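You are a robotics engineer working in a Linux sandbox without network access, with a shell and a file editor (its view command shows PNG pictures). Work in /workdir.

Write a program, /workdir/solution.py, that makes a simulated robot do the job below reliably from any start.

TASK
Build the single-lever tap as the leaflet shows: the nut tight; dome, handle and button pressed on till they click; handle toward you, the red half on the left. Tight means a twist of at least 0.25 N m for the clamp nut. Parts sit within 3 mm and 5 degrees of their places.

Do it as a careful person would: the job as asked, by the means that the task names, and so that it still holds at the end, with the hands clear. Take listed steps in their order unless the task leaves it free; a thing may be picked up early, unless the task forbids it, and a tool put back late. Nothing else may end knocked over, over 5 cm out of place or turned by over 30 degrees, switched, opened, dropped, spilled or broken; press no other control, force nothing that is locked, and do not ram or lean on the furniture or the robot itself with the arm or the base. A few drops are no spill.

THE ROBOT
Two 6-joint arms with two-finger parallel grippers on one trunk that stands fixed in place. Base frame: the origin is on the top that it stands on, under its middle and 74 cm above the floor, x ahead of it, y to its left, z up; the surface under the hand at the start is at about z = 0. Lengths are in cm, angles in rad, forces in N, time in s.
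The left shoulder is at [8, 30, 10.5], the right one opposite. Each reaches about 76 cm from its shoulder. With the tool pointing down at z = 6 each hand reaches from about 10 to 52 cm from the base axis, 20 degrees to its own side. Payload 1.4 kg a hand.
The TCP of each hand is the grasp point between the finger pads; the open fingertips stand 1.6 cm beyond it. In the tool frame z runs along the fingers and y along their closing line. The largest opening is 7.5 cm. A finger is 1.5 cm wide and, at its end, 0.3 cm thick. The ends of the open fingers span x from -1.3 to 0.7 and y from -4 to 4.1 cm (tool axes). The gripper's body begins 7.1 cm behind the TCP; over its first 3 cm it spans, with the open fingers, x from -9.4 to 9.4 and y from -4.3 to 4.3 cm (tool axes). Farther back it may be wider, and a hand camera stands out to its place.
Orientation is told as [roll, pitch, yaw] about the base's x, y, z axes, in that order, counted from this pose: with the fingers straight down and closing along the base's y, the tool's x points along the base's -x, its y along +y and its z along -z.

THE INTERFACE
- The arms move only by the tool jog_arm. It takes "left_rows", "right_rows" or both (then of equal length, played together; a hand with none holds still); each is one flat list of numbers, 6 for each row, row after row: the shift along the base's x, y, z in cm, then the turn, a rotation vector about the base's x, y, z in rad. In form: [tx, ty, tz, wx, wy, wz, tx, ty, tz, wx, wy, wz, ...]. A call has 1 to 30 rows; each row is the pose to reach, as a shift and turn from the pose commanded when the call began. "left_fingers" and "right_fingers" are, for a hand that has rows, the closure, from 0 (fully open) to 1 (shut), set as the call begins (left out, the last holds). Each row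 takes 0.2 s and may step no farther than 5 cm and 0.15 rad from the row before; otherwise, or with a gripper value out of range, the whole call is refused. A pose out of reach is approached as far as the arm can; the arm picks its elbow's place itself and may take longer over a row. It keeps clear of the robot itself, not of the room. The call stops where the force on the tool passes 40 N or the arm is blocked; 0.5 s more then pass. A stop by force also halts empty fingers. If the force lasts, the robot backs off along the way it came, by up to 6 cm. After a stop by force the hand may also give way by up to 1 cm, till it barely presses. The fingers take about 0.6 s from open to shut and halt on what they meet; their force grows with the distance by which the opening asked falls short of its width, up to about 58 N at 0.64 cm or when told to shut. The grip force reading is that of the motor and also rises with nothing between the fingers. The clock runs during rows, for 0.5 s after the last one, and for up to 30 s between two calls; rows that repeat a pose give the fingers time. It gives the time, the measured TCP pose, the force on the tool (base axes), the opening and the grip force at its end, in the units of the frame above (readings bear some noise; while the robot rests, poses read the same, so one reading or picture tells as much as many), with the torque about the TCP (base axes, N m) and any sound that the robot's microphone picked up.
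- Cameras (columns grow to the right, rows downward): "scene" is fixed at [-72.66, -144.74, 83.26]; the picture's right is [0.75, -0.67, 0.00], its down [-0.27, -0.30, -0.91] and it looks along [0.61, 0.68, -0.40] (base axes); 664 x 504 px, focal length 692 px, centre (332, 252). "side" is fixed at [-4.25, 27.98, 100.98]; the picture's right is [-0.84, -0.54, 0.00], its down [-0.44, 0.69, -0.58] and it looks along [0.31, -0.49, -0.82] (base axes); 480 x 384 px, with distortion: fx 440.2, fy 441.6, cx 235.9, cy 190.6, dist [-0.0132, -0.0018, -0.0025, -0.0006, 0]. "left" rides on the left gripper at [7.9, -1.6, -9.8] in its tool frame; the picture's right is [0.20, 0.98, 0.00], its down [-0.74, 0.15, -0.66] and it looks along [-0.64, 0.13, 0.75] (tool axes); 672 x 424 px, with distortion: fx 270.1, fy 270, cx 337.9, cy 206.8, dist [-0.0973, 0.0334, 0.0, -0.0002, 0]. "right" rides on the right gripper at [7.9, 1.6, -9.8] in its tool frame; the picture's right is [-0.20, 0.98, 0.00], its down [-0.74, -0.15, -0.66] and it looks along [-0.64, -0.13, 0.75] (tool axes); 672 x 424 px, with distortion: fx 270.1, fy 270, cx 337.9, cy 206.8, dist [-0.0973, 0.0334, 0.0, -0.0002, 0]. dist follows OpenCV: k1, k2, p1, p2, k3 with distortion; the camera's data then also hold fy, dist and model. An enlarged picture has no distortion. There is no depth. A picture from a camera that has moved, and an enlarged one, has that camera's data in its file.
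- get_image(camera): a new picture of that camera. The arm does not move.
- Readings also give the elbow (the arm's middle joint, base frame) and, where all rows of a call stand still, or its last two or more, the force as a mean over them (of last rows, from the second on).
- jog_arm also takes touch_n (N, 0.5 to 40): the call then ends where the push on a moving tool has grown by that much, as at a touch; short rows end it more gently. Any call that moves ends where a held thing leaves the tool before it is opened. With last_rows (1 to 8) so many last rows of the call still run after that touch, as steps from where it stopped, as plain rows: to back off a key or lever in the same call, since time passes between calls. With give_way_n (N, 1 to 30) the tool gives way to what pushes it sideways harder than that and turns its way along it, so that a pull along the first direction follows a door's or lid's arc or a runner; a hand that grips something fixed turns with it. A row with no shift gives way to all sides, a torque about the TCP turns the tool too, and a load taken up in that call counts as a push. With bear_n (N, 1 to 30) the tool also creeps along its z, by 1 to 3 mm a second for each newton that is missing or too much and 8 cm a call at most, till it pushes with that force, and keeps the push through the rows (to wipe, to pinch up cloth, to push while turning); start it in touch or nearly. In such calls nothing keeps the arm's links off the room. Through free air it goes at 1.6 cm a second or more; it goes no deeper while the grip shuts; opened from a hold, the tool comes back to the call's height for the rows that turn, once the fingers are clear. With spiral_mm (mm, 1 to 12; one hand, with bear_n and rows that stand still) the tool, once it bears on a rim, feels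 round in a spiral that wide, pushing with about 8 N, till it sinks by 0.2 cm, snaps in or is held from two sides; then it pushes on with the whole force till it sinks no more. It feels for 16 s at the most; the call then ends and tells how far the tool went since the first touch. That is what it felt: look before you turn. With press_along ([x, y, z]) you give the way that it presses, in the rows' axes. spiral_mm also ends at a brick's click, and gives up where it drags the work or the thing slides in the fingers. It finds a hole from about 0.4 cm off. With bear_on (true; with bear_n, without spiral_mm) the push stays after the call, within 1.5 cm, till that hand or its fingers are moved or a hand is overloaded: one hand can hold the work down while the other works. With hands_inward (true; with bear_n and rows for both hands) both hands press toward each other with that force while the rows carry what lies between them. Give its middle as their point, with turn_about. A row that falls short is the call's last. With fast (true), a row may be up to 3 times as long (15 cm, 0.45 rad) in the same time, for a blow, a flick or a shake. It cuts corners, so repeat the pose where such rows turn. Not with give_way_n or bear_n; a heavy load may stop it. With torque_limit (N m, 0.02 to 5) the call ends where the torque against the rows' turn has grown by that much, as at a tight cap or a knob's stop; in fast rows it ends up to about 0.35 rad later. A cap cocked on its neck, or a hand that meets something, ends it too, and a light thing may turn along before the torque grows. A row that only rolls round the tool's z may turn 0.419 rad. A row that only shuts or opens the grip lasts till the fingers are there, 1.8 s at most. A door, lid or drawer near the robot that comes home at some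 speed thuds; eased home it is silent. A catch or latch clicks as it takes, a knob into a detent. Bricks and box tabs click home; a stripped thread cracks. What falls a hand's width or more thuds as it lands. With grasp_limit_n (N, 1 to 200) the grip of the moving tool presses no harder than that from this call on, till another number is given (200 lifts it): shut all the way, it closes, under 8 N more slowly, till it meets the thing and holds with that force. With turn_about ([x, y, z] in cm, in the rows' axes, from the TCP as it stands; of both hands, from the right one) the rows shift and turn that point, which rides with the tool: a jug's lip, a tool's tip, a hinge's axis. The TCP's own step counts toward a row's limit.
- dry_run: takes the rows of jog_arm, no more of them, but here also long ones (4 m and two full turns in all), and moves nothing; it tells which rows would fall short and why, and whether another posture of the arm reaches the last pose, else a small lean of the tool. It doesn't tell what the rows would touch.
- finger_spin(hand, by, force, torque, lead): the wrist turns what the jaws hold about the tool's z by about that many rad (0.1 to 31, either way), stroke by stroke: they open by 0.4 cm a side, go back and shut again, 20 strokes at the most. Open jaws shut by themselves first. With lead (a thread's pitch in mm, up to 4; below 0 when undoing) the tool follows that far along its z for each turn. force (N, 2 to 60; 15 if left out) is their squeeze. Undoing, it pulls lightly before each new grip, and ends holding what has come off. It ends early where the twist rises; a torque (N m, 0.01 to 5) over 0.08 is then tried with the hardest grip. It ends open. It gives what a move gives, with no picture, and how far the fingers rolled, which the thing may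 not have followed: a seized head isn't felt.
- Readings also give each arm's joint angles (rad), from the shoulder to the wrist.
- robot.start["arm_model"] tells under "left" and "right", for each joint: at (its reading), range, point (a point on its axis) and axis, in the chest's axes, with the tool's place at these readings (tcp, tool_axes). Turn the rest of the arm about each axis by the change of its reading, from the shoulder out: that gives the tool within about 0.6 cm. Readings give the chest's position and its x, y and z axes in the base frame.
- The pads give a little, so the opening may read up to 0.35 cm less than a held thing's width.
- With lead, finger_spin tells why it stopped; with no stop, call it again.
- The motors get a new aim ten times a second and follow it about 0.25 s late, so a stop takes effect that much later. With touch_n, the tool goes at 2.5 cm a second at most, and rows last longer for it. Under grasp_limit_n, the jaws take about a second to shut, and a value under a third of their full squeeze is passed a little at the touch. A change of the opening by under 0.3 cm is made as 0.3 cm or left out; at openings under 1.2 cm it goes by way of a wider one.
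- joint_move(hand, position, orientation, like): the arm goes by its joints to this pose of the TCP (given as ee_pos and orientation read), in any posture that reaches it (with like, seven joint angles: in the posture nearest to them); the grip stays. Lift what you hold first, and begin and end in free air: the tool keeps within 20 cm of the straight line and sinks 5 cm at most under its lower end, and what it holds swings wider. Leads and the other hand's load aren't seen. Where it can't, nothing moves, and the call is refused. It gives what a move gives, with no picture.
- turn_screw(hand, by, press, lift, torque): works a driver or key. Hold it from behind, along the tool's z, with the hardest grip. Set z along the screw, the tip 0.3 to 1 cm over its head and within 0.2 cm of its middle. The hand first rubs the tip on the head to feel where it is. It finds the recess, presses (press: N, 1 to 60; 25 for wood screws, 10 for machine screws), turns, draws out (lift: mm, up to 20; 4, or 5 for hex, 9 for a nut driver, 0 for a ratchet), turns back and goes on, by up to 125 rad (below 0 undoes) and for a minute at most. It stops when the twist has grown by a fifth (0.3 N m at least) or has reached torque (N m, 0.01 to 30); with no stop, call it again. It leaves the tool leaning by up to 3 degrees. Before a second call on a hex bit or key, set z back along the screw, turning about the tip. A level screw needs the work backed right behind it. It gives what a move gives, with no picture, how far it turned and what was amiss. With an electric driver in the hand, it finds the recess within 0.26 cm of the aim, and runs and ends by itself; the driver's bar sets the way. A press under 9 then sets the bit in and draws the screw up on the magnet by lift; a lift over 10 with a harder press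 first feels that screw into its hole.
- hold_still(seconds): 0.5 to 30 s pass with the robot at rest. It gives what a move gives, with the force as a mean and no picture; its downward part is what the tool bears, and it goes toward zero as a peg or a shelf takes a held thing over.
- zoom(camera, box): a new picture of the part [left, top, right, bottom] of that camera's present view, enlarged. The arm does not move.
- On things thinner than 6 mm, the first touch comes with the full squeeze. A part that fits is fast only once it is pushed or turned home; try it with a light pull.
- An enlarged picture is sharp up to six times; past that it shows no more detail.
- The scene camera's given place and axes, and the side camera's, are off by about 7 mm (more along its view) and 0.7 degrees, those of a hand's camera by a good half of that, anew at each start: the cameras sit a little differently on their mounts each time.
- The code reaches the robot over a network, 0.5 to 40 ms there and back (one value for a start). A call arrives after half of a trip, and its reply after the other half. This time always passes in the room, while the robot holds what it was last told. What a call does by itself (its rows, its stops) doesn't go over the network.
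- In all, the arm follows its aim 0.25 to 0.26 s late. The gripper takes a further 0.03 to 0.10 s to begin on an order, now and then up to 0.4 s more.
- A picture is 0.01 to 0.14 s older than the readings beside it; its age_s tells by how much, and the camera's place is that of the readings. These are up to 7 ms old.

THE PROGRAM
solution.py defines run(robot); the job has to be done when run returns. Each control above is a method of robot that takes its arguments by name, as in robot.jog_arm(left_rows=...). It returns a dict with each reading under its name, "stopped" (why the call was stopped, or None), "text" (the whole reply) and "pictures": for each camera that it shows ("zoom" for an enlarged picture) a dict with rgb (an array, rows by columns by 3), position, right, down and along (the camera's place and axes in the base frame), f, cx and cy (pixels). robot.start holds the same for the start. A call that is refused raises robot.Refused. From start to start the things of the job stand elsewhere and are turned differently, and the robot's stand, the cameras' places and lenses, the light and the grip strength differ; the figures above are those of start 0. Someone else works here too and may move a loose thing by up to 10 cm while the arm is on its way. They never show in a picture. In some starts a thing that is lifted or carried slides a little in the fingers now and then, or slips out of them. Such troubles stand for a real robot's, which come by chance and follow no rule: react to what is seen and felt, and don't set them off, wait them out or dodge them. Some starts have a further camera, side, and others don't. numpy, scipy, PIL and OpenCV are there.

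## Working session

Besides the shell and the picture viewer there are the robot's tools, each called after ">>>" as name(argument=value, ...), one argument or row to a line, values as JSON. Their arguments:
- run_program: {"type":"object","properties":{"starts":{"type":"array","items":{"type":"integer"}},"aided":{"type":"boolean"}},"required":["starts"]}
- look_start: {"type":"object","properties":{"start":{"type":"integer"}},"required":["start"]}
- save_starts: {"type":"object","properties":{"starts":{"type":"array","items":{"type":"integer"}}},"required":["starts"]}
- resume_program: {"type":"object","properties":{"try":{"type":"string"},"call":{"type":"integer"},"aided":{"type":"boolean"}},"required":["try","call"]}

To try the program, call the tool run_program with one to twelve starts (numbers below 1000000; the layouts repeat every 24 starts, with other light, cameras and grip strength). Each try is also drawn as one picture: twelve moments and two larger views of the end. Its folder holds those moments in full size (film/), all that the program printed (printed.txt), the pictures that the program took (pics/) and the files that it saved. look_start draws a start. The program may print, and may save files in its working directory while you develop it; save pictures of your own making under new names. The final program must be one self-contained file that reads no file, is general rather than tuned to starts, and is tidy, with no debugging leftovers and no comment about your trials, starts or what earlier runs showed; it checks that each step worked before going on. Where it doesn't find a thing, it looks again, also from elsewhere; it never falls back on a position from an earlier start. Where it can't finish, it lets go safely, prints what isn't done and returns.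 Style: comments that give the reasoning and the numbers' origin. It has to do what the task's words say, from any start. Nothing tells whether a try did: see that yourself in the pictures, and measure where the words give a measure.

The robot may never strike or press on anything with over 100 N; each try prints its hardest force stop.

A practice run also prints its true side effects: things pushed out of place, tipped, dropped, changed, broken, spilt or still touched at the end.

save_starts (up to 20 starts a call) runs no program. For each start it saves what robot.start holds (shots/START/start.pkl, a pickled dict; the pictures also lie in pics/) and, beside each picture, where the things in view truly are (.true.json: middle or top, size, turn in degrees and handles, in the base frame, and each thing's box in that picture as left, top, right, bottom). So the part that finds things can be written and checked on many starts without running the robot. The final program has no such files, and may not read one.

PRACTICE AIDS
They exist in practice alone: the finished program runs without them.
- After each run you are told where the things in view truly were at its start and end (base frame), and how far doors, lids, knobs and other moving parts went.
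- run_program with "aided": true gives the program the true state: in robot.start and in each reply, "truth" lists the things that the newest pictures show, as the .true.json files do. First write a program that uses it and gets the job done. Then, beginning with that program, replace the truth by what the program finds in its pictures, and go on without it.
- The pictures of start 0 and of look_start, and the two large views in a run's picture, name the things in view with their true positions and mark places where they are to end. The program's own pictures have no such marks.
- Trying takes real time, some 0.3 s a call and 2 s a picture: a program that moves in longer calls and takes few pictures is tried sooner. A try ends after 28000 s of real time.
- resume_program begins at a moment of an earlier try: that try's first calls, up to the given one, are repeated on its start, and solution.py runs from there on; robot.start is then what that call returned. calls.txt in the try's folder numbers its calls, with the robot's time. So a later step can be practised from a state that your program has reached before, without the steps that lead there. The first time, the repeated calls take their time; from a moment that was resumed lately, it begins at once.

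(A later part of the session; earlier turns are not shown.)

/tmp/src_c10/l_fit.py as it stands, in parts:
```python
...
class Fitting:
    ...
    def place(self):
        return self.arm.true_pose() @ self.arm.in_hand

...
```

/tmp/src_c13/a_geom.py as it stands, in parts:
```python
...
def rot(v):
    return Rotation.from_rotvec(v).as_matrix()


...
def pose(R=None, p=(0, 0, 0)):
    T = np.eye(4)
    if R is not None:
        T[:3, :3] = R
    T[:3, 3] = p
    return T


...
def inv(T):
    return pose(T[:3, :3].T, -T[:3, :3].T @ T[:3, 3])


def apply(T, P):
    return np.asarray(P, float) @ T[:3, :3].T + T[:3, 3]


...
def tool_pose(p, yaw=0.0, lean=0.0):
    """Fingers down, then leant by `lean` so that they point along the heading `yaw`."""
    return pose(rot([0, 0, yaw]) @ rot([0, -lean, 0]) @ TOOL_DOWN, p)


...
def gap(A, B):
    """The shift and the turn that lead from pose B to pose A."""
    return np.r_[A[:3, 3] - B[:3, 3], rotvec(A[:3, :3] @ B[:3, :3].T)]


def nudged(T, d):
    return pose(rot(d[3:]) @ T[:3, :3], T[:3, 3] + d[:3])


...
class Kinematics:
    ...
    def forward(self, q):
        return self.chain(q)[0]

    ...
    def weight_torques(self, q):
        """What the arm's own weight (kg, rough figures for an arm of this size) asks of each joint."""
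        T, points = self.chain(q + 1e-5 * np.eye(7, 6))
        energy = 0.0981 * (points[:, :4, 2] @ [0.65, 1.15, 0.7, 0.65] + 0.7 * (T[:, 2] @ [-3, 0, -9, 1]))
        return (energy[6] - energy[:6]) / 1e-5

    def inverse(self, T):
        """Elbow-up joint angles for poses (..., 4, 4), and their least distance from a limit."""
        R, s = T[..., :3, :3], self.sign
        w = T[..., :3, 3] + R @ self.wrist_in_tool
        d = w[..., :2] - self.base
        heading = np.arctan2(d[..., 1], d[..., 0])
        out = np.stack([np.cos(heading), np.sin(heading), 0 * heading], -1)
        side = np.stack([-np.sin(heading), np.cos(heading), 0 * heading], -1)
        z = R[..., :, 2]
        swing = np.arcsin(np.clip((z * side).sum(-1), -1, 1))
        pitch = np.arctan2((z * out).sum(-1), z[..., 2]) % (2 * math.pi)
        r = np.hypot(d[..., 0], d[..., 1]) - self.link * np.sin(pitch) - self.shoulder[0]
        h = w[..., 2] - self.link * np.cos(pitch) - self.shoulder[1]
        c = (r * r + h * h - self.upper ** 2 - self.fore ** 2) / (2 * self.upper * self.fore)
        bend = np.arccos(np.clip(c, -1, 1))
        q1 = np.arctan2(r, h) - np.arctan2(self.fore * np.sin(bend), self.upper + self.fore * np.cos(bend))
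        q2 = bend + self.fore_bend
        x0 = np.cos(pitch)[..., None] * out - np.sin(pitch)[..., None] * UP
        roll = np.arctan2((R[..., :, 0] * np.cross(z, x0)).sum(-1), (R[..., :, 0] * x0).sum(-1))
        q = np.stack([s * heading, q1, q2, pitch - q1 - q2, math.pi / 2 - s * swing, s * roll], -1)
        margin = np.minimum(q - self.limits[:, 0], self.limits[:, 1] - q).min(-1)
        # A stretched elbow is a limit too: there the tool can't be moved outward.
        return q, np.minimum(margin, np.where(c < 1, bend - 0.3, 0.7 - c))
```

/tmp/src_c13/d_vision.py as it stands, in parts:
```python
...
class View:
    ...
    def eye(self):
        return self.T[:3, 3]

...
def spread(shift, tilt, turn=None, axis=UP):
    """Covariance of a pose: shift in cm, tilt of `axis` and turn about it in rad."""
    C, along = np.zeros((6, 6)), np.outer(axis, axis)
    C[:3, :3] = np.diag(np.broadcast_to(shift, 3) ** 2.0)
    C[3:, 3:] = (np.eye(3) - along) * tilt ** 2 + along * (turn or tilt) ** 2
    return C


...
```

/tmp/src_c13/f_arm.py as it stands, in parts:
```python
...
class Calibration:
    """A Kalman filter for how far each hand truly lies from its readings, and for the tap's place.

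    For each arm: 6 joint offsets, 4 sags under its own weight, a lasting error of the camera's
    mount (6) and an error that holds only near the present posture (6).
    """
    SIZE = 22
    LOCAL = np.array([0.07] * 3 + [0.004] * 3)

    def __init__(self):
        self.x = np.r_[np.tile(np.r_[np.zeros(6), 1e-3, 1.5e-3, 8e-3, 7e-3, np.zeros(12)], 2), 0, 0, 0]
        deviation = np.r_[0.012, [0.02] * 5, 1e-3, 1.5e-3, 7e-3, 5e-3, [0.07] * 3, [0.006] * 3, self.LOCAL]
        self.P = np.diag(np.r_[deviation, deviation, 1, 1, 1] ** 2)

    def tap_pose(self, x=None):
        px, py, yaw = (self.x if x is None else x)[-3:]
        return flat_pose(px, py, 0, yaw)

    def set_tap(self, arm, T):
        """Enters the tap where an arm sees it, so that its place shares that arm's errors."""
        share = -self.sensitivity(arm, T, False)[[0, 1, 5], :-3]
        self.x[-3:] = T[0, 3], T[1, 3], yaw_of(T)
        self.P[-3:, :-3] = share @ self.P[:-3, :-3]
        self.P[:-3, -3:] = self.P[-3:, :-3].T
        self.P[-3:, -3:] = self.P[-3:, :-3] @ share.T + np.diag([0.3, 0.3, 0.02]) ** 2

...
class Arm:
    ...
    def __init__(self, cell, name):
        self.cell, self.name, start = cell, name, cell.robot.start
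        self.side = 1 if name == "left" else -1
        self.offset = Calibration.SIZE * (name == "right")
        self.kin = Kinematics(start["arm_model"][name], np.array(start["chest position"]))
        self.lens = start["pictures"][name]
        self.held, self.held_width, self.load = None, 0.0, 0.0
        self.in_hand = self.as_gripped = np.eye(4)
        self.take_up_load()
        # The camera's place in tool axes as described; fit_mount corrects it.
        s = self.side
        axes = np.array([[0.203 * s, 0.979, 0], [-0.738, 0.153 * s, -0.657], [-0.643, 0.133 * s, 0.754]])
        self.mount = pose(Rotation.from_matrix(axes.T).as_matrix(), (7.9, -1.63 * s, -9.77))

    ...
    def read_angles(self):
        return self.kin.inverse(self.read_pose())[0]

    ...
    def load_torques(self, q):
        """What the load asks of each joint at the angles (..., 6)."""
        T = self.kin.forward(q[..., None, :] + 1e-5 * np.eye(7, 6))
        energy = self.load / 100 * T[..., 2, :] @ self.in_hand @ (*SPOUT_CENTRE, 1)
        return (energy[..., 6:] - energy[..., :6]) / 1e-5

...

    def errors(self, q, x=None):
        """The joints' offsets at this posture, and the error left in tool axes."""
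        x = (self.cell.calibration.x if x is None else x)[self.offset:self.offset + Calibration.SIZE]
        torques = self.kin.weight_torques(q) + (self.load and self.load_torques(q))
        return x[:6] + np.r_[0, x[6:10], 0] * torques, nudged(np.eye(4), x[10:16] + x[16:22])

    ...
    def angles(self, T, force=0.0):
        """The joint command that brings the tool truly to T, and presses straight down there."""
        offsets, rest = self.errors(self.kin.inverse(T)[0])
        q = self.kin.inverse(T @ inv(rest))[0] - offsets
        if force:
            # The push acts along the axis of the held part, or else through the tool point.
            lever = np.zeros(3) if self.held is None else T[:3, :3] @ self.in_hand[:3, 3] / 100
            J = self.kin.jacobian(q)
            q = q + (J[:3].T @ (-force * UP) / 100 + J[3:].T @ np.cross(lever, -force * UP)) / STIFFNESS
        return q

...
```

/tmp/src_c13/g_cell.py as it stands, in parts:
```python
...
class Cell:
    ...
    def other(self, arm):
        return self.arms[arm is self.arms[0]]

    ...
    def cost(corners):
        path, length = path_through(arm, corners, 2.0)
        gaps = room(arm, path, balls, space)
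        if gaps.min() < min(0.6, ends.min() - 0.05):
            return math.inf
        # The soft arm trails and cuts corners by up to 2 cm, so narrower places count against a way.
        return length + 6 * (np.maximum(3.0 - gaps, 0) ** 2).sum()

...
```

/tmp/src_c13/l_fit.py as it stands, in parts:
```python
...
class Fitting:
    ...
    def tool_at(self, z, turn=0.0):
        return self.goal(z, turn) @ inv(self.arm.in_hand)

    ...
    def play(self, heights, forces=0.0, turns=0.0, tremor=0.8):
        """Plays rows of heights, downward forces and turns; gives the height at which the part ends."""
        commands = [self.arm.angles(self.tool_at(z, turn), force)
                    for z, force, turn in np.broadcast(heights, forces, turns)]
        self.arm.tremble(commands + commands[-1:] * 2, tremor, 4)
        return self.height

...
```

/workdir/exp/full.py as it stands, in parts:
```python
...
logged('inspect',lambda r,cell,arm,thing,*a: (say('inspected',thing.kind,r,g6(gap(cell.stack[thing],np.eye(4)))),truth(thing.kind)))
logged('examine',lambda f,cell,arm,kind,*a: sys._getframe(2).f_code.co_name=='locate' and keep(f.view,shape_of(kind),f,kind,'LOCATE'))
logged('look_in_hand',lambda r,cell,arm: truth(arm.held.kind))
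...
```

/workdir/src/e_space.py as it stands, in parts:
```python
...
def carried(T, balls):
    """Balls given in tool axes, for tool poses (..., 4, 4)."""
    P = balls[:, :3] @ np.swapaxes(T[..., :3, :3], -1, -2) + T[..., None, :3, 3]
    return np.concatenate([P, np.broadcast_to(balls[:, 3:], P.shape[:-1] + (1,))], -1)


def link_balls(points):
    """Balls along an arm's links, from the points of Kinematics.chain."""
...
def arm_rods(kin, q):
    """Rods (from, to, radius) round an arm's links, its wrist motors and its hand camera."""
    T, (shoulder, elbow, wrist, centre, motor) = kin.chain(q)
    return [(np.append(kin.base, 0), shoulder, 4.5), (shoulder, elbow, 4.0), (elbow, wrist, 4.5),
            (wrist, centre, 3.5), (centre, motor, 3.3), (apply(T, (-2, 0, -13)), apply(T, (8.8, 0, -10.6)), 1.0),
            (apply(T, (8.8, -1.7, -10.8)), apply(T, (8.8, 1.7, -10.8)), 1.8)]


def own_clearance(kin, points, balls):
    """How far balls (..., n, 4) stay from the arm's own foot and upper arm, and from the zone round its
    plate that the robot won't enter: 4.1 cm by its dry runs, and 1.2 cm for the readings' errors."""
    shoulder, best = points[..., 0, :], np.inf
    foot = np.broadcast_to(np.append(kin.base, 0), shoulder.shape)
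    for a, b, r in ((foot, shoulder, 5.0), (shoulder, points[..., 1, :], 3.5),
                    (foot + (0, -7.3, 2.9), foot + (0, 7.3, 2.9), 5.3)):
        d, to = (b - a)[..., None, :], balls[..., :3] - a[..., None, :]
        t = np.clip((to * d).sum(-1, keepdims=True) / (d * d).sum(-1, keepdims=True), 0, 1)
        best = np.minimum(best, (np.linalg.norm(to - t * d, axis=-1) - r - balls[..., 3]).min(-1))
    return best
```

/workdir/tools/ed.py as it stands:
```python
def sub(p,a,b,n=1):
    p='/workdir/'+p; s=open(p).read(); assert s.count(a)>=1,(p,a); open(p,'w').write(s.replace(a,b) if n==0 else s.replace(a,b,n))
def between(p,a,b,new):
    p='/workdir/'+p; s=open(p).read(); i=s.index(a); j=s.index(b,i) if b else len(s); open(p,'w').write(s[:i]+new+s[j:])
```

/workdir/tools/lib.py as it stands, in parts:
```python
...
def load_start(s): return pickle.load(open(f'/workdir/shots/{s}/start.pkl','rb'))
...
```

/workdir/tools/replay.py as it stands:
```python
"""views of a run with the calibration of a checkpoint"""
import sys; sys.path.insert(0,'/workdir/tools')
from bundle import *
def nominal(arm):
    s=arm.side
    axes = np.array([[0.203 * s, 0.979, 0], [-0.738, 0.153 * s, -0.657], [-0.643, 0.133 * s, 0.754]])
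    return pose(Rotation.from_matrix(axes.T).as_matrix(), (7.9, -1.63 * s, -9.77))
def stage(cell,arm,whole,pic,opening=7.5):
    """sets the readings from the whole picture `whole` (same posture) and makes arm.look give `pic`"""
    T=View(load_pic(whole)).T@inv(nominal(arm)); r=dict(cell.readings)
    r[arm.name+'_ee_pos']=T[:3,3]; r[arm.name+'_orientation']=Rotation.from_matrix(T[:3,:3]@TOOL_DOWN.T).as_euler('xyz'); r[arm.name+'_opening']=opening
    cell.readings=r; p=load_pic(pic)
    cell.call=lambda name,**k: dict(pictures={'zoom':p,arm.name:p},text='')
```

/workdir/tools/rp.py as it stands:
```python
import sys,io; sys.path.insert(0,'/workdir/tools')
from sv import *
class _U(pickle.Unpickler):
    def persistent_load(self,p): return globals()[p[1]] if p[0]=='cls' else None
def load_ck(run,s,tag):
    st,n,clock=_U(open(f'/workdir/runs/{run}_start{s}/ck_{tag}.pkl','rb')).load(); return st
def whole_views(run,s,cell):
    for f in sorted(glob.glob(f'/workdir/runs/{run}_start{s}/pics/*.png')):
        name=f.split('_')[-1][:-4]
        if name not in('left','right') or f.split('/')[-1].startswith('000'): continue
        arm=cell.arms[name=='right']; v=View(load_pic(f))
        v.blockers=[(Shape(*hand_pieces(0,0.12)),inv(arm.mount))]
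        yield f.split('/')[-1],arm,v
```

```bash
cd /workdir; cat > tools/armfit.py <<'EOF'
import sys; sys.path.insert(0,'/workdir/tools')
from replay import *
from scipy.optimize import least_squares
import copy
GROUPS=dict(joint=[0.012*2]+[0.04]*5,sag=[1e-3,1.5e-3,7e-3,5e-3],mount=[0.07]*3+[0.006]*3,shift=[1.5]*3,tilt=[0.02]*2,length=[0.3]*4,toolshift=[1.]*3,scale=[0.01]*6)
SAG0=np.array([1e-3,1.5e-3,8e-3,7e-3])
def unpack(x,names):
    p={k:np.zeros(len(v)) for k,v in GROUPS.items()}; i=0
    for k in names: n=len(GROUPS[k]); p[k]=x[i:i+n]*GROUPS[k]; i+=n
    return p
def tool(kin,q,tq,p):
    k=copy.copy(kin); k.upper+=p['length'][0]; k.fore+=p['length'][1]; k.link+=p['length'][2]; k.shoulder=k.shoulder+[p['length'][3],0]
    T=k.forward(q+p['joint']+np.r_[0,SAG0+p['sag'],0]*tq+p['scale']*(q-[0,0,1.8,1.2,1.57,0]))@nudged(np.eye(4),p['mount']+np.r_[p['toolshift'],0,0,0])
    B=pose(p=np.append(kin.base,0))
    return B@pose(rot(np.r_[p['tilt'],0]),p['shift'])@inv(B)@T
def load(s,name):
    arm=load_ck('036',s,'p1')['cell'].arms[name=='right']
    O=[o for o in pickle.load(open(f'/tmp/cam_036_{s}.pkl','rb')) if o['arm']==name and o['score']>0.68]
    for o in O:
        o['tq']=arm.kin.weight_torques(o['q'])
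        o['W']=np.linalg.cholesky(np.linalg.inv(o['cov']*2+spread((0.06,0.06,0.03),0.002,0.004))).T
    return arm,O
def errs(arm,O,p):
    T=tool(arm.kin,np.array([o['q'] for o in O]),np.array([o['tq'] for o in O]),p)@arm.mount
    return np.array([gap(A@inv(o['cam'])@pose(p=o['c']),pose(p=o['c'])) for A,o in zip(T,O)])
def fit(arm,O,names):
    n=sum(len(GROUPS[k]) for k in names)
    def res(x):
        e=errs(arm,O,unpack(x,names)); r=np.array([o['W']@d for o,d in zip(O,e)])
        w=1/np.sqrt(1+(r**2).sum(1,keepdims=True)/30)
        return np.r_[(r*w).ravel(),x]
    r=least_squares(res,np.zeros(n),max_nfev=25); p=unpack(r.x,names)
    return p,2*r.cost,errs(arm,O,p)
if __name__=='__main__':
    for s in map(int,sys.argv[1:]):
        for name in ('left','right'):
            arm,O=load(s,name)
            if len(O)<12: continue
            txt=[]
            for extra in ([],['shift'],['tilt'],['length'],['toolshift'],['shift','tilt'],['shift','length'],['shift','toolshift'],['shift','scale']):
                p,c,e=fit(arm,O,['joint','sag','mount']+extra); txt.append('%s %.0f'%('+'.join(x[:3] for x in extra),c))
                if extra==['shift']: keep=p,e
            print(s,name,len(O),' | '.join(txt)); p,e=keep; print('    joint',p['joint'],'sag',p['sag']*1e3,'shift',p['shift'],'med err',np.median(abs(e),0),flush=True)
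EOF
(python tools/armfit.py 39 35 36 38 40 43 > /tmp/a1 & python tools/armfit.py 44 45 46 47 53 > /tmp/a2; wait); cat /tmp/a1 /tmp/a2
```

```text
39 right 40  859 | shi 398 | til 844 | len 818 | too 788 | shi+til 318 | shi+len 396 | shi+too 396 | shi+sca 391
    joint [-0.008 -0.013  0.     0.081 -0.043  0.018] sag [ 0.273 -0.457 -1.786  2.404] shift [ 2.059 -0.442 -0.35 ] med err [0.066 0.069 0.093 0.007 0.006 0.003]
35 left 12  135 | shi 123 | til 88 | len 122 | too 117 | shi+til 63 | shi+len 116 | shi+too 112 | shi+sca 120
    joint [-0.001 -0.02  -0.017  0.016 -0.007  0.022] sag [1.011 0.712 4.351 0.035] shift [ 0.472  0.082 -0.522] med err [0.044 0.098 0.079 0.003 0.008 0.004]
35 right 24  533 | shi 206 | til 523 | len 502 | too 474 | shi+til 182 | shi+len 205 | shi+too 204 | shi+sca 200
    joint [ 0.009 -0.011  0.005  0.081  0.011 -0.023] sag [ 0.29  -1.163 -0.336  1.399] shift [ 2.12   0.092 -0.318] med err [0.048 0.047 0.075 0.003 0.006 0.004]
36 left 46  860 | shi 396 | til 813 | len 828 | too 831 | shi+til 205 | shi+len 394 | shi+too 387 | shi+sca 384
    joint [-0.006 -0.019  0.021  0.043 -0.014  0.   ] sag [ 0.552 -2.182 -2.06  -1.875] shift [ 1.426  0.015 -0.096] med err [0.054 0.074 0.106 0.009 0.004 0.003]
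38 left 22  450 | shi 280 | til 353 | len 445 | too 406 | shi+til 126 | shi+len 278 | shi+too 273 | shi+sca 278
    joint [ 0.004 -0.005  0.005  0.041  0.017 -0.011] sag [ 0.809  0.061 -3.09   0.98 ] shift [ 1.2    0.004 -0.089] med err [0.116 0.061 0.189 0.013 0.012 0.004]
38 right 30  369 | shi 338 | til 255 | len 363 | too 363 | shi+til 190 | shi+len 334 | shi+too 334 | shi+sca 334
    joint [ 0.001 -0.011  0.003 -0.007 -0.016  0.002] sag [-0.046  0.587 -5.178 -0.263] shift [ 0.17  -0.17   0.227] med err [0.09  0.065 0.099 0.007 0.004 0.004]
40 left 13  158 | shi 109 | til 133 | len 154 | too 154 | shi+til 74 | shi+len 108 | shi+too 107 | shi+sca 108
    joint [ 0.012 -0.015 -0.     0.023  0.044 -0.014] sag [-0.179 -0.07   1.169 -1.454] shift [ 0.57  -0.264 -0.241] med err [0.071 0.093 0.115 0.007 0.007 0.005]
40 right 33  397 | shi 310 | til 319 | len 389 | too 393 | shi+til 182 | shi+len 303 | shi+too 309 | shi+sca 307
    joint [ 0.009 -0.015  0.011  0.004  0.004  0.047] sag [ 0.525 -0.862 -2.255  2.071] shift [ 0.484 -0.3    0.147] med err [0.06  0.05  0.104 0.005 0.006 0.004]
43 left 32  349 | shi 332 | til 181 | len 332 | too 333 | shi+til 132 | shi+len 322 | shi+too 322 | shi+sca 321
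    joint [ 0.013 -0.011  0.003 -0.024  0.034  0.02 ] sag [ 0.585 -0.63  -9.17   1.467] shift [-0.226 -0.003  0.2  ] med err [0.044 0.045 0.106 0.006 0.004 0.003]
44 left 38  709 | shi 313 | til 699 | len 681 | too 684 | shi+til 207 | shi+len 309 | shi+too 310 | shi+sca 306
    joint [ 0.008 -0.016  0.006  0.059  0.006 -0.07 ] sag [ 0.273 -1.03  -1.663  0.687] shift [ 1.509 -0.268 -0.278] med err [0.06  0.059 0.062 0.008 0.005 0.003]
45 left 34  567 | shi 278 | til 475 | len 527 | too 461 | shi+til 218 | shi+len 272 | shi+too 274 | shi+sca 273
    joint [ 0.001 -0.005 -0.007 -0.056  0.011 -0.019] sag [-0.359  0.202 -6.61  -2.652] shift [-1.442 -0.289  0.233] med err [0.07  0.071 0.088 0.003 0.005 0.003]
46 left 38  744 | shi 321 | til 718 | len 729 | too 706 | shi+til 212 | shi+len 311 | shi+too 318 | shi+sca 305
    joint [-0.    -0.006 -0.009 -0.044  0.004  0.053] sag [ 0.358 -0.978 -2.681  4.261] shift [-1.316  0.086 -0.03 ] med err [0.035 0.058 0.101 0.004 0.004 0.004]
47 right 33  470 | shi 212 | til 457 | len 462 | too 370 | shi+til 141 | shi+len 209 | shi+too 194 | shi+sca 206
    joint [ 0.01  -0.009 -0.009 -0.053  0.036  0.026] sag [-0.027  0.619 -7.435  3.703] shift [-1.12   0.283  0.308] med err [0.07  0.037 0.067 0.003 0.005 0.004]
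53 left 15  202 | shi 144 | til 180 | len 189 | too 197 | shi+til 103 | shi+len 142 | shi+too 143 | shi+sca 141
    joint [ 0.003 -0.007 -0.017 -0.023  0.005  0.028] sag [0.126 0.462 1.595 2.681] shift [-0.704  0.153 -0.136] med err [0.096 0.08  0.083 0.007 0.016 0.005]
53 right 31  371 | shi 306 | til 289 | len 363 | too 364 | shi+til 159 | shi+len 306 | shi+too 302 | shi+sca 304
    joint [ 0.011 -0.026  0.022 -0.004  0.021 -0.026] sag [ 0.698 -1.329 -1.85   0.343] shift [0.574 0.19  0.139] med err [0.074 0.044 0.127 0.006 0.006 0.002]
```

```bash
cd /workdir; cat > /tmp/t.py <<'EOF'
import sys; sys.path.insert(0,'/workdir/tools')
from armfit import *
R=[]
for s in (39,35,36,38,40,43,44,45,46,47,53):
    for name in ('left','right'):
        arm,O=load(s,name)
        if len(O)<12: continue
        p,c,e=fit(arm,O,['joint','sag','mount','shift','tilt'])
        q=np.array([0,0.45,1.31,1.4,1.565,0]); d=gap(tool(arm.kin,q,arm.kin.weight_torques(q),p),arm.kin.forward(q))
        print(s,name[0],len(O),'%.0f'%c,'J',p['joint'].round(3),'sag',((SAG0+p['sag'])*1e3).round(1),'sh',p['shift'].round(2),'tilt',p['tilt'].round(3),'mnt',p['mount'].round(3),'home',d[:3].round(2),flush=True)
        R.append((s,name,p,e))
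pickle.dump(R,open('/tmp/armfits.pkl','wb'))
print(np.median(abs(np.concatenate([r[3] for r in R])),0))
EOF
python /tmp/t.py
```

```text
39 r 40 318 J [-0.009  0.006  0.     0.076 -0.043  0.018] sag [1.2 1.1 7.  9.3] sh [ 2.11 -0.46 -0.4 ] tilt [ 0.002 -0.019] mnt [ 0.009 -0.004 -0.046  0.003 -0.     0.001] home [0.01 0.03 0.12]
35 l 12 63 J [-0.001  0.006 -0.01   0.014 -0.014  0.022] sag [0.6 1.6 4.9 7.3] sh [ 0.58  0.14 -0.45] tilt [-0.001 -0.019] mnt [ 0.044 -0.03   0.005 -0.003 -0.006  0.   ] home [ 0.05 -0.18 -0.06]
35 r 24 182 J [ 0.006 -0.003  0.01   0.077  0.01  -0.026] sag [ 0.8 -0.3  9.   8.9] sh [ 2.12  0.12 -0.3 ] tilt [-0.003 -0.009] mnt [ 0.007 -0.021 -0.016  0.004  0.008  0.   ] home [0.   0.03 0.17]
36 l 46 205 J [-0.01   0.007  0.015  0.04  -0.013 -0.004] sag [ 1.  -0.6  5.5  7.7] sh [ 1.33 -0.12 -0.26] tilt [ 0.001 -0.021] mnt [-0.015 -0.047 -0.055 -0.001 -0.003  0.002] home [-0.11 -0.04 -0.  ]
38 l 22 126 J [ 0.003  0.006  0.013  0.036  0.015 -0.011] sag [0.7 0.1 6.2 8.5] sh [ 1.2  -0.05 -0.26] tilt [ 0.005 -0.021] mnt [-0.027  0.004  0.007 -0.002  0.001  0.   ] home [-0.17  0.08 -0.03]
38 r 30 190 J [-0.003  0.005 -0.004 -0.004 -0.021 -0.001] sag [ 0.8  1.9  4.5 10.2] sh [ 0.21 -0.21  0.04] tilt [-0.001 -0.018] mnt [ 0.016 -0.02  -0.036  0.003  0.007  0.001] home [-0.01  0.04  0.18]
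40 l 13 74 J [ 0.01   0.002  0.002  0.02   0.042 -0.016] sag [0.3 0.8 8.  5.3] sh [ 0.58 -0.27 -0.37] tilt [-0.005 -0.016] mnt [ 0.009 -0.015 -0.009 -0.     0.007  0.001] home [-0.19  0.21  0.02]
40 r 33 182 J [ 0.005 -0.002  0.01   0.005  0.     0.043] sag [1.  0.2 6.7 7. ] sh [ 0.53 -0.28  0.05] tilt [-0.004 -0.015] mnt [-0.012 -0.026 -0.004  0.003 -0.     0.002] home [0.04 0.1  0.15]
43 l 32 132 J [ 0.008  0.007  0.006 -0.03   0.032  0.016] sag [ 0.9  0.1  2.7 10.4] sh [-0.29 -0.11  0.05] tilt [ 0.003 -0.021] mnt [ 0.026  0.01  -0.065  0.004  0.011 -0.001] home [0.04 0.05 0.07]
44 l 38 207 J [ 0.004 -0.001 -0.     0.058  0.005 -0.074] sag [1.1 1.  6.4 8.7] sh [ 1.48 -0.31 -0.38] tilt [ 0.001 -0.014] mnt [-0.012  0.005 -0.035 -0.003  0.004  0.002] home [-0.11 -0.06  0.09]
45 l 34 218 J [-0.001  0.005 -0.006 -0.058  0.009 -0.019] sag [0.9 1.8 1.  6.9] sh [-1.31 -0.27  0.05] tilt [ 0.001 -0.018] mnt [ 0.027  0.007 -0.042  0.002 -0.002  0.   ] home [-0.2  -0.02  0.  ]
46 l 38 212 J [-0.001  0.001 -0.01  -0.042  0.003  0.053] sag [ 1.4 -0.3  3.9 12.9] sh [-1.32  0.04 -0.22] tilt [ 0.002 -0.01 ] mnt [-0.026  0.004 -0.044 -0.001  0.004 -0.001] home [-0.12 -0.1  -0.17]
47 r 33 141 J [ 0.006 -0.007 -0.003 -0.059  0.037  0.022] sag [ 1.1  1.5  5.8 11.3] sh [-1.18  0.4   0.28] tilt [-0.003 -0.01 ] mnt [ 0.051  0.083 -0.026  0.005 -0.001 -0.002] home [-0.01  0.22  0.22]
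53 l 15 103 J [-0.     0.007 -0.015 -0.03   0.005  0.027] sag [ 0.7  2.1 10.2 10.7] sh [-0.77  0.13 -0.25] tilt [-0.002 -0.017] mnt [-0.039 -0.039  0.006  0.003  0.003  0.001] home [-0.05  0.09 -0.14]
53 r 31 159 J [ 0.007 -0.007  0.014 -0.004  0.019 -0.03 ] sag [1.4 0.6 9.5 7.2] sh [0.59 0.24 0.01] tilt [-0.001 -0.02 ] mnt [-0.026 -0.016  0.02   0.001  0.003 -0.   ] home [0.13 0.01 0.15]
[0.054 0.056 0.048 0.003 0.003 0.003]
```

```bash
cd /workdir; grep -n "kin\.\(inverse\|chain\|forward\)\|arm_rods\|own_clearance\|\.errors(" src/*.py exp/dev.py exp/full.py | grep -v "^src/a_geom"; sed -n 1,58p src/a_geom.py
```

```text
src/e_space.py:111:def arm_rods(kin, q):
src/e_space.py:113:    T, (shoulder, elbow, wrist, centre, motor) = kin.chain(q)
src/e_space.py:119:def own_clearance(kin, points, balls):
src/f_arm.py:93:        return self.kin.inverse(self.read_pose())[0]
src/f_arm.py:105:        T = self.kin.forward(q[..., None, :] + 1e-5 * np.eye(7, 6))
src/f_arm.py:112:        return self.kin.forward(np.clip(q - self.load_torques(q) / STIFFNESS, *limits.T))
src/f_arm.py:122:        offsets, rest = self.errors(q, x)
src/f_arm.py:123:        return self.kin.forward(q + offsets) @ rest
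src/f_arm.py:127:        offsets, rest = self.errors(self.kin.inverse(T)[0])
src/f_arm.py:128:        q = self.kin.inverse(T @ inv(rest))[0] - offsets
src/f_arm.py:218:        rods = MAST + arm_rods(other.kin, other.read_angles())
src/g_cell.py:80:            rods += arm_rods(other.kin, q)
src/g_cell.py:157:    T, points = arm.kin.chain(q)
src/g_cell.py:162:    return np.minimum(np.minimum(space.clearance(every), table), own_clearance(arm.kin, points, hand))
src/g_cell.py:172:    q = arm.kin.inverse(tool_pose((arm.kin.base[0] + 17, arm.kin.base[1], 21.5), 0, 0.35))[0]
src/g_cell.py:180:    T, points = arm.kin.chain(fine)
src/h_plan.py:132:    q, margin = arm.kin.inverse(way[:, ok])
src/j_survey.py:191:    q = arm.kin.inverse(tool_pose((arm.kin.base[0] + out, arm.kin.base[1], height), 0, lean))[0]
src/j_survey.py:203:            q, margin = arm.kin.inverse(tool_pose(place[:3, 3], bearing + turn, 0.1))
src/j_survey.py:262:        up = arm.kin.inverse(shifted(arm.read_pose(), (-1.5, 0, 4)))[0]
src/k_handle.py:27:    q, margin = arm.kin.inverse(np.array(poses))
src/l_fit.py:52:            if self.arm.kin.inverse(self.tool_at(top + above))[1] > 0.06:
exp/full.py:83:        with open('weigh.txt','a') as f: print(json.dumps(dict(n=_S['n'],kind=self.held.kind,arm=self.name,load=self.load,aim=self.aim.tolist(),read=self.read_angles().tolist(),sent=self.kin.inverse(self.sent)[0].tolist(),in_hand=self.in_hand.tolist(),F=self.reading('ft_force'),M=self.reading('wrist_torque'))),file=f)
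import functools
import itertools
import math

import cv2
import numpy as np
from scipy.spatial import cKDTree
from scipy.spatial.transform import Rotation

UP = np.array([0.0, 0.0, 1.0])
# Tool axes with the fingers straight down, as the robot's description gives them.
TOOL_DOWN = np.diag([-1.0, 1.0, -1.0])


# ---------------------------------------------------------------- rigid poses
def rot(v):
    return Rotation.from_rotvec(v).as_matrix()


def rotvec(R):
    return Rotation.from_matrix(R).as_rotvec()


def pose(R=None, p=(0, 0, 0)):
    T = np.eye(4)
    if R is not None:
        T[:3, :3] = R
    T[:3, 3] = p
    return T


def flat_pose(x, y, z=0.0, yaw=0.0):
    return pose(rot([0, 0, yaw]), (x, y, z))


def inv(T):
    return pose(T[:3, :3].T, -T[:3, :3].T @ T[:3, 3])


def apply(T, P):
    return np.asarray(P, float) @ T[:3, :3].T + T[:3, 3]


def shifted(T, d):
    return pose(T[:3, :3], T[:3, 3] + d)


def unit(v):
    v = np.asarray(v, float)
    return v / (np.linalg.norm(v, axis=-1, keepdims=True) + 1e-12)


def norm(v):
    return float(np.linalg.norm(v))


def wrap(a):
    return (a + math.pi) % (2 * math.pi) - math.pi
```

```bash
cd /workdir; python - <<'EOF'
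import pickle,numpy as np
R=pickle.load(open('/tmp/armfits.pkl','rb'))
np.set_printoptions(precision=4,suppress=True,linewidth=160)
E=np.concatenate([r[3] for r in R])
for q in (50,80,90,95,99): print(q,np.percentile(abs(E),q,axis=0))
for k in ('joint','sag','mount','tilt'):
    A=np.array([r[2][k] for r in R]); print(k,A.mean(0),A.std(0))
import sys; sys.path.insert(0,'/workdir/tools')
from rp import *
print(np.array([load_start(s)['left_ee_pos']+load_start(s)['right_ee_pos'] for s in range(0,24,3)]))
EOF
```

```text
50 [0.0543 0.056  0.0479 0.0027 0.0034 0.0031]
80 [0.138  0.115  0.1225 0.0071 0.0096 0.0075]
90 [0.2585 0.1982 0.2298 0.0121 0.0164 0.012 ]
95 [0.4807 0.2908 0.4096 0.0199 0.0274 0.0178]
99 [1.1415 0.713  0.7733 0.0327 0.051  0.0377]
joint [0.0016 0.0022 0.0016 0.0065 0.0056 0.0013] [0.0057 0.0048 0.0091 0.0436 0.0219 0.0313]
sag [-0.0001 -0.0007 -0.0019  0.0018] [0.0003 0.0008 0.0024 0.0019]
mount [ 0.0021 -0.0071 -0.0227  0.0012  0.0024  0.0003] [0.0264 0.0295 0.0252 0.0026 0.0044 0.001 ]
tilt [-0.0003 -0.0167] [0.0027 0.0039]
[[ 39.84  29.61  11.24  39.81 -29.68  11.91]
 [ 39.35  29.65  12.62  30.74 -29.89  12.93]
 [ 39.81  29.61  11.2   39.84 -29.68  11.9 ]
 [ 18.36  53.06  12.25  30.74 -29.65  12.69]
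 [ 39.85  29.62  11.53  31.   -29.68  12.87]
 [ 39.84  29.71  10.44  40.   -29.66  11.76]
 [ 39.79  29.65  11.05  38.99 -21.99  11.76]
 [ 39.27  29.63  11.7   39.62 -29.63  12.08]]
```

```bash
cd /workdir; python - <<'EOF'
import sys; sys.path.insert(0,'/workdir/tools')
from rp import *
for s in range(24):
    st=load_start(s); print(s,st['left_ee_pos'],st['right_ee_pos'],[d.split('/')[-1] for k in (s,s+24,s+48) for d in sorted(glob.glob(f'/workdir/runs/03*_start{k}')) if os.path.exists(d+'/ck_p7.pkl')])
EOF
```

```text
0 [39.84, 29.61, 11.24] [39.81, -29.68, 11.91] []
1 [39.79, 29.6, 11.25] [39.82, -29.72, 11.94] []
2 [39.82, 29.64, 12.27] [30.91, -29.75, 12.89] []
3 [39.35, 29.65, 12.62] [30.74, -29.89, 12.93] []
4 [39.85, 29.63, 12.38] [31.0, -29.68, 12.84] []
5 [39.69, 29.61, 11.22] [39.84, -29.7, 11.92] ['036_start53']
6 [39.81, 29.61, 11.2] [39.84, -29.68, 11.9] []
7 [38.81, 22.04, 13.09] [39.7, -29.66, 12.62] []
8 [39.31, 29.65, 11.99] [30.59, -29.64, 12.56] []
9 [18.36, 53.06, 12.25] [30.74, -29.65, 12.69] []
10 [39.79, 29.65, 10.9] [40.06, -29.63, 11.65] []
11 [39.75, 29.6, 10.4] [39.95, -29.67, 11.81] ['036_start35']
12 [39.85, 29.62, 11.53] [31.0, -29.68, 12.87] ['036_start36']
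13 [39.75, 29.69, 11.08] [39.86, -29.63, 11.73] []
14 [39.89, 29.67, 11.18] [39.88, -29.59, 11.88] ['036_start38']
15 [39.84, 29.71, 10.44] [40.0, -29.66, 11.76] ['036_start39']
16 [39.79, 29.68, 11.22] [39.85, -29.6, 11.87] ['036_start40']
17 [39.29, 29.6, 11.98] [30.57, -29.65, 12.52] ['035_start17']
18 [39.79, 29.65, 11.05] [38.99, -21.99, 11.76] []
19 [39.69, 29.65, 11.38] [39.59, -29.66, 12.13] ['036_start43']
20 [39.92, 29.66, 11.16] [30.81, -29.64, 12.77] ['036_start44']
21 [39.27, 29.63, 11.7] [39.62, -29.63, 12.08] ['036_start45']
22 [39.26, 29.62, 12.4] [29.71, -24.34, 12.8] ['036_start46']
23 [39.59, 29.61, 11.96] [39.66, -29.67, 12.63] ['036_start47']
```

```bash
cd /workdir; for s in 9 33 7 31 18 42 8 32 3 27 2 26 4 28; do for d in runs/*_start$s; do [ -f $d/ck_p7.pkl ] && echo -n "$d(L$(grep -c 'GRIP.*left' $d/out.txt) R$(grep -c 'GRIP.*right' $d/out.txt) $(grep -c 'TRUE clamp nut.*10.5\]' $d/out.txt)) "; done; echo; done
```

```text
runs/019_start9(L11 R0 2) 





runs/026_start8(L12 R0 2) 


runs/029_start27(L13 R0 2) 
runs/019_start2(L12 R1 2) 
runs/029_start26(L12 R1 2) 
runs/023_start4(L21 R1 2) 
```

```bash
cd /workdir; python tools/truecam.py 019_start9 2>&1 | tail -3; grep -c . runs/019_start9/out.txt; ls runs/019_start9/ck_*; grep CHECKPOINT runs/019_start9/out.txt | head -3; head -3 runs/019_start9/calls.txt; ls runs/019_start9/pics | wc -l; grep -c -E "zoom|get_image" runs/019_start9/calls.txt
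```

```text
/workdir/runs/019_start9 36 good 36 whole 15
804
runs/019_start9/ck_p1.pkl
runs/019_start9/ck_p10.pkl
runs/019_start9/ck_p11.pkl
runs/019_start9/ck_p12.pkl
runs/019_start9/ck_p13.pkl
runs/019_start9/ck_p2.pkl
runs/019_start9/ck_p3.pkl
runs/019_start9/ck_p4.pkl
runs/019_start9/ck_p5.pkl
runs/019_start9/ck_p6.pkl
runs/019_start9/ck_p7.pkl
runs/019_start9/ck_p8.pkl
runs/019_start9/ck_p9.pkl
[33 22s] CHECKPOINT p1 call 33
[66 86s] CHECKPOINT p2 call 66
[101 150s] CHECKPOINT p3 call 101
1 3.1 s jog_arm
2 5.5 s jog_arm
3 5.5 s get_image
280
136
```

```bash
cd /workdir; sed -i "s/^def load(s,name):/def load(s,name,run='036'):/; s/arm=load_ck('036',s,'p1')/arm=load_ck(run,s,'p1')/; s#f'/tmp/cam_036_{s}.pkl'#f'/tmp/cam_{run}_{s}.pkl'#" tools/armfit.py; python tools/truecam.py 035_start17 2>&1 | tail -1; cat > /tmp/t.py <<'EOF'
import sys; sys.path.insert(0,'/workdir/tools')
from armfit import *
for run,s,name in (('019',9,'left'),('035',17,'left'),('035',17,'right'),('036',46,'right'),('036',44,'right'),('036',36,'right')):
    try: arm,O=load(s,name,run)
    except Exception as e: print(e); continue
    if len(O)<5: print(run,s,name,len(O)); continue
    p,c,e=fit(arm,O,['joint','sag','mount','shift','tilt'])
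    st=load_start(s%24); q0=np.array(st[name+'_joint angles'])[[0,1,3,4,5,6]]
    print(s,name[0],len(O),'%.0f'%c,'J',p['joint'].round(3),'sh',p['shift'].round(2),'tilt',p['tilt'].round(3),q0)
    for q in (np.array([0,0.45,1.31,1.4,1.565,0]),q0):
        print('   ',gap(tool(arm.kin,q,arm.kin.weight_torques(q),p),arm.kin.forward(q))[:3].round(2))
EOF
python /tmp/t.py
```

```text
/workdir/runs/035_start17 0 good 0 whole 0
9 l 32 187 J [-0.006  0.007 -0.007  0.031 -0.035 -0.085] sh [ 0.8   0.18 -0.31] tilt [ 0.002 -0.014] [-0.935  0.047  1.789  1.304  1.583 -0.937]
    [-0.    0.11  0.  ]
    [ 0.6  -0.32 -0.3 ]
035 17 left 0
035 17 right 0
036 46 right 1
036 44 right 0
36 r 9 33 J [-0.009  0.002 -0.011  0.076 -0.033  0.051] sh [ 1.94 -0.32 -0.44] tilt [-0.008 -0.01 ] [0.009 0.066 1.74  1.316 1.567 0.007]
    [0.26 0.25 0.23]
    [0.22 0.33 0.17]
```

```bash
cd /workdir; cat > /tmp/e.py <<'EOF'
import sys; sys.path.insert(0,'tools')
from ed import *
p='src/a_geom.py'
sub(p,'''    def inverse(self, T):
        """Elbow-up joint angles for poses (..., 4, 4), and their least distance from a limit."""''','''    def inverse(self, T, offsets=0.0):
        """Elbow-up joint angles for poses (..., 4, 4), less the offsets, and their least distance from a limit."""''')
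sub(p,'''math.pi / 2 - s * swing, s * roll], -1)
''','''math.pi / 2 - s * swing, s * roll], -1) - offsets
''')
p='src/e_space.py'
sub(p,'''def arm_rods(kin, q):''','''def arm_rods(arm, q):''')
sub(p,'''(shoulder, elbow, wrist, centre, motor) = kin.chain(q)
    return [(np.append(kin.base, 0),''','''(shoulder, elbow, wrist, centre, motor) = arm.chain(q)
    return [(np.append(arm.kin.base, 0),''')
between(p,'def own_clearance','    foot = np.broadcast_to','''def own_clearance(kin, q, balls):
    """How far the tool's balls stay from the arm's own foot and upper arm, and from the zone round its
    plate that the robot won't enter by its readings: 4.1 cm in dry runs, and 0.8 cm for the commands' play."""
    T, points = kin.chain(q)
    shoulder, balls, best = points[..., 0, :], carried(T, balls), np.inf
''')
sub(p,'(0, 7.3, 2.9), 5.3)','(0, 7.3, 2.9), 4.9)')
p='src/f_arm.py'
between(p,'''    For each arm: 6 joint offsets''','''    def tap_pose''','''    For each arm: 6 joint offsets, 4 sags under its own weight, a lasting error of the camera's
    mount (6), an error that holds only near the present posture (6), and a shift (3) and a tilt (2)
    of the whole arm. Their means and deviations come from pictures of things at known places.
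    """
    SIZE = 27
    LOCAL = np.array([0.07] * 3 + [0.004] * 3)

    def __init__(self):
        mean = np.r_[np.zeros(6), 1e-3, 1e-3, 6e-3, 9e-3, np.zeros(16), -0.017]
        deviation = np.r_[0.008, 0.008, 0.012, 0.05, 0.03, 0.04, 5e-4, 1e-3, 4e-3, 3e-3,
                          [0.06] * 3, [0.005] * 3, self.LOCAL, [0.15] * 3, 0.004, 0.005]
        self.x = np.r_[mean, mean, 0, 0, 0]
        self.P = np.diag(np.r_[deviation, deviation, 1, 1, 1] ** 2)

''')
sub(p,'''        self.lens = start["pictures"][name]
''','''        # Here the readings give the tool's place rightly, however wrongly they give its turn.
        self.home_place = np.append(self.kin.base + (33.8, 0), 11.7)
        self.home = self.kin.inverse(tool_pose(self.home_place))[0]
        self.home_torques = self.kin.weight_torques(self.home)
        self.lens = start["pictures"][name]
''')
between(p,'    def errors(self, q, x=None):','        if force:','''    def errors(self, q=None, x=None):
        """The error of the whole arm in base axes, the joints' offsets at the angles q or else at home,
        and the error left in tool axes."""
        x = (self.cell.calibration.x if x is None else x)[self.offset:self.offset + Calibration.SIZE]
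        sags, tilt = np.r_[0, x[6:10], 0], rot([*x[25:], 0])
        offsets = x[:6] + sags * self.home_torques
        whole = pose(tilt, self.home_place + x[22:25] - tilt @ self.kin.forward(self.home + offsets)[:3, 3])
        if q is not None:
            offsets = x[:6] + sags * (self.kin.weight_torques(q) + (self.load and self.load_torques(q)))
        return whole, offsets, nudged(np.eye(4), x[10:16] + x[16:22])

    def true_pose(self, q=None, x=None):
        q = self.read_angles() if q is None else q
        whole, offsets, rest = self.errors(q, x)
        return whole @ self.kin.forward(q + offsets) @ rest

    def chain(self, q):
        """Kinematics.chain for joint readings (..., 6), true to a few mm."""
        whole, offsets, _ = self.errors()
        T, points = self.kin.chain(q + offsets)
        return whole @ T, apply(whole, points)

    def reach(self, T):
        """The reverse of `chain`: joint readings for poses (..., 4, 4), and their least distance from a limit."""
        whole, offsets, _ = self.errors()
        return self.kin.inverse(inv(whole) @ T, offsets)

    def angles(self, T, force=0.0):
        """The joint command that brings the tool truly to T, and presses straight down there."""
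        whole, offsets, rest = self.errors(self.reach(T)[0])
        q = self.kin.inverse(inv(whole) @ T @ inv(rest), offsets)[0]
''')
sub(p,'arm_rods(other.kin, other.read_angles())','arm_rods(other, other.read_angles())')
p='src/g_cell.py'
sub(p,'arm_rods(other.kin, q)','arm_rods(other, q)')
sub(p,'''    T, points = arm.kin.chain(q)
    hand = carried(T, balls)
    every = np.concatenate([hand, link_balls(points)], -2)
''','''    T, points = arm.chain(q)
    every = np.concatenate([carried(T, balls), link_balls(points)], -2)
''')
sub(p,'own_clearance(arm.kin, points, hand)','own_clearance(arm.kin, q, balls)')
p='src/h_plan.py'
sub(p,'''arm.kin.inverse(way[:, ok])
    # Offsets and the wind-up for a push need about 0.06 rad of each joint's range.
    cost[ok] = np.where(margin > 0.06, 0.1 / np.maximum(margin, 0.06) + 0.12 * q[..., 5] ** 2, np.inf).max(0)''','''arm.reach(way[:, ok])
    # The tremor and the wind-up for a push need about 0.04 rad of each joint's range.
    cost[ok] = np.where(margin > 0.04, 0.1 / np.maximum(margin, 0.04) + 0.12 * q[..., 5] ** 2, np.inf).max(0)''')
sub('src/j_survey.py','arm.kin.inverse(tool_pose(place[:3, 3], bearing + turn, 0.1))','arm.reach(tool_pose(place[:3, 3], bearing + turn, 0.1))')
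sub('src/k_handle.py','arm.kin.inverse(np.array(poses))','arm.reach(np.array(poses))')
sub('src/l_fit.py','self.arm.kin.inverse(self.tool_at(top + above))[1] > 0.06','self.arm.reach(self.tool_at(top + above))[1] > 0.04')
# tools: old checkpoints
p='tools/rp.py'
sub(p,'''.load(); return st
''','''.load()
    c=st['cell']
    if len(c.calibration.x)<57 and not globals().get('KEEP_OLD'):
        old=c.calibration.x; c.calibration=Calibration(); c.calibration.x[-3:]=old[-3:]
        for a in c.arms:
            a.offset=27*(a.name=='right'); a.home_place=np.append(a.kin.base+(33.8,0),11.7); a.home=a.kin.inverse(tool_pose(a.home_place))[0]; a.home_torques=a.kin.weight_torques(a.home)
    return st
''')
p='exp/full.py'
sub(p,"sys._getframe(2).f_code.co_name=='locate' and","'locate' in (sys._getframe(2).f_code.co_name,sys._getframe(3).f_code.co_name) and")
EOF
python /tmp/e.py; cat tools/ed.py; sed -n 116,135p src/e_space.py; cat src/*.py > /tmp/all.py; python tools/lint.py /tmp/all.py
```

```text
def sub(p,a,b,n=1):
    p='/workdir/'+p; s=open(p).read(); assert s.count(a)>=1,(p,a); open(p,'w').write(s.replace(a,b) if n==0 else s.replace(a,b,n))
def between(p,a,b,new):
    p='/workdir/'+p; s=open(p).read(); i=s.index(a); j=s.index(b,i) if b else len(s); open(p,'w').write(s[:i]+new+s[j:])
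            (apply(T, (8.8, -1.7, -10.8)), apply(T, (8.8, 1.7, -10.8)), 1.8)]


def own_clearance(kin, q, balls):
    """How far the tool's balls stay from the arm's own foot and upper arm, and from the zone round its
    plate that the robot won't enter by its readings: 4.1 cm in dry runs, and 0.8 cm for the commands' play."""
    T, points = kin.chain(q)
    shoulder, balls, best = points[..., 0, :], carried(T, balls), np.inf
    foot = np.broadcast_to(np.append(kin.base, 0), shoulder.shape)
    for a, b, r in ((foot, shoulder, 5.0), (shoulder, points[..., 1, :], 3.5),
                    (foot + (0, -7.3, 2.9), foot + (0, 7.3, 2.9), 4.9)):
        d, to = (b - a)[..., None, :], balls[..., :3] - a[..., None, :]
        t = np.clip((to * d).sum(-1, keepdims=True) / (d * d).sum(-1, keepdims=True), 0, 1)
        best = np.minimum(best, (np.linalg.norm(to - t * d, axis=-1) - r - balls[..., 3]).min(-1))
    return best
undefined set()
unused {'_'}
attrs never read set()
long [1667, 2052, 2625]
```

```bash
cd /workdir; grep -B14 -A6 "SETBACK" runs/036_start44/out.txt | grep -v "fit \|TRUE" | cut -c1-250 | head -50; echo; grep -B12 -A3 "SETBACK" runs/036_start46/out.txt | grep -v "fit " | cut -c1-220 | head -60; grep -E "=====|RESULT" runs/036_start46/out.txt
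```

```text
[403 701s]   steady [ 0.06  0.09 -0.04 -0.02  0.13 -0.15]
[404 701s]   see z 12.23 [ 0.04  0.04 -0.04  0.07 -0.15] F [-0.2, 0.1, -0.7] M [-0.01, -0.03, 0.01] op 5.37
[405 705s]   play to 11.80 F 4 turn 0.00: z 11.44 [-0.16  0.07  0.34  0.52  0.11] F [1.5, -1.6, 1.1] M [0.03, -0.06, -0.05] op 5.37
[406 707s]   play to 9.94 F 0 turn 0.00: z 10.18 [-0.03 -0.08  0.24 -0.34  0.09] F [1.8, 0.2, 1.2] M [0.01, 0.05, -0.02] op 5.37
[407 709s]   play to 8.80 F 0 turn 0.00: z 8.96 [-0.02 -0.01  0.01 -0.27  0.02] F [0.6, 0.2, -0.5] M [-0.01, 0.03, -0.02] op 5.37
[408 711s]   play to 8.80 F 0 turn 0.00: z 8.98 [-0.01 -0.03  0.14 -0.28  0.01] F [0.0, -0.4, -1.0] M [0.01, -0.02, 0.01] op 5.37
[408 711s] done slide_on False
[408 711s] PRESS dome
[409 713s]   play to 8.80 F 15 turn 0.00: z 8.34 [-0.53  0.07  0.37  0.97 -0.18] F [2.5, -1.6, 12.3] M [-0.06, 0.04, -0.02] op 5.37
[410 714s]   play to 8.80 F 20 turn 0.00: z 7.93 [-0.62  0.15  0.65  1.81 -0.09] F [1.4, -1.5, 13.9] M [-0.06, -0.07, 0.06] op 5.37
[411 716s]   TEXT jog_arm heard: snap | stops so far: 1 | stopped in row 5 (left hand): the arm was blocked; the commanded pose is now the measured one
[411 716s] SETBACK stopped in row 5 (left hand): the arm was blocked; the commanded pose is now the measured one
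[412 717s]   TEXT jog_arm stops so far: 1
[412 717s] LET_GO dome [35.02 20.17  8.54]
[413 719s]   TEXT jog_arm stops so far: 1
[414 721s]   TEXT jog_arm stops so far: 1
[415 722s]   TEXT jog_arm stops so far: 1
[415 722s] view dome left [30.2  22.25 17.79] lean 0.51

[440 748s] plan button left cost 3.6 final lean 0.60 open 3.8 at [12.94 -9.39] target [ 0.   0.  14.7 -0. ]
[441 754s] view button left [14.26 -2.37 14.44] lean 0.67
[442 754s] SCAN left [ 1.22 -0.17  2.    0.74  1.3  -0.39] missing [] o143
[443 754s] located button off 0.39 [12.8  -8.96  0.05]
[443 754s]    TRUE red and blue button [12.1, -8.6, 0.5] yaw -133.0 tilt 0 [0.0, 1.0]
[451 754s] plan button left cost 5.5 VIA lean 0.48 open 3.8 at [12.8  -8.96] target 
[451 754s] GRIP button left cost 5.5 VIA lean 0.48 open 3.8 at [12.8  -8.96] target 
[453 765s]   steady [ 0.15 -0.    0.26 -0.81 -0.09 -0.02]
[454 765s] located button off 0.08 [12.8  -8.89  0.04]
[454 765s]    TRUE red and blue button [12.1, -8.6, 0.5] yaw -133.0 tilt 0 [0.0, 1.0]
[455 769s]   steady [ 0.12 -0.06 -0.   -0.13  0.04  0.15]
[456 772s]   steady [ 0.04 -0.03  0.06 -0.21  0.08  0.15]
[459 777s] SETBACK the fingers didn't shut on the button
[536 777s] plan button right cost 6.4 VIA lean 0.82 open 3.8 at [12.8  -8.89] target 
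[993 777s] plan button left cost 6.4 final lean 0.60 open 3.8 at [12.8  -8.89] target [ 0.   0.  14.7 -0. ]
[994 820s] view button left [13.92 -2.22 14.01] lean 0.65
[29 23s] ===== advance base ring
[60 79s] RESULT advance base ring True whim 0.0 cpu 18
[60 79s] ===== advance glide ring
[92 137s] RESULT advance glide ring True whim 0.0 cpu 23
[92 137s] ===== advance spout
[158 275s] RESULT advance spout True whim 0.2 cpu 39
[158 275s] ===== advance glide ring
[182 316s] RESULT advance glide ring True whim 0.0 cpu 43
[182 316s] ===== advance cartridge
[217 380s] RESULT advance cartridge True whim 0.0 cpu 49
[217 380s] ===== advance nut
[370 631s] RESULT advance nut True whim 0.0 cpu 57
[370 631s] ===== advance dome
[408 693s] RESULT advance dome True whim 0.0 cpu 64
[408 693s] ===== straighten spout
[410 697s] RESULT straighten spout True whim 0.0 cpu 64
[410 697s] ===== advance handle
[438 748s] RESULT advance handle True whim 0.0 cpu 70
[438 748s] ===== advance button
[1026 873s] RESULT advance button True whim 0.5 cpu 113
[1026 873s] ===== straighten spout
[1028 877s] RESULT straighten spout True whim 0.0 cpu 114
```

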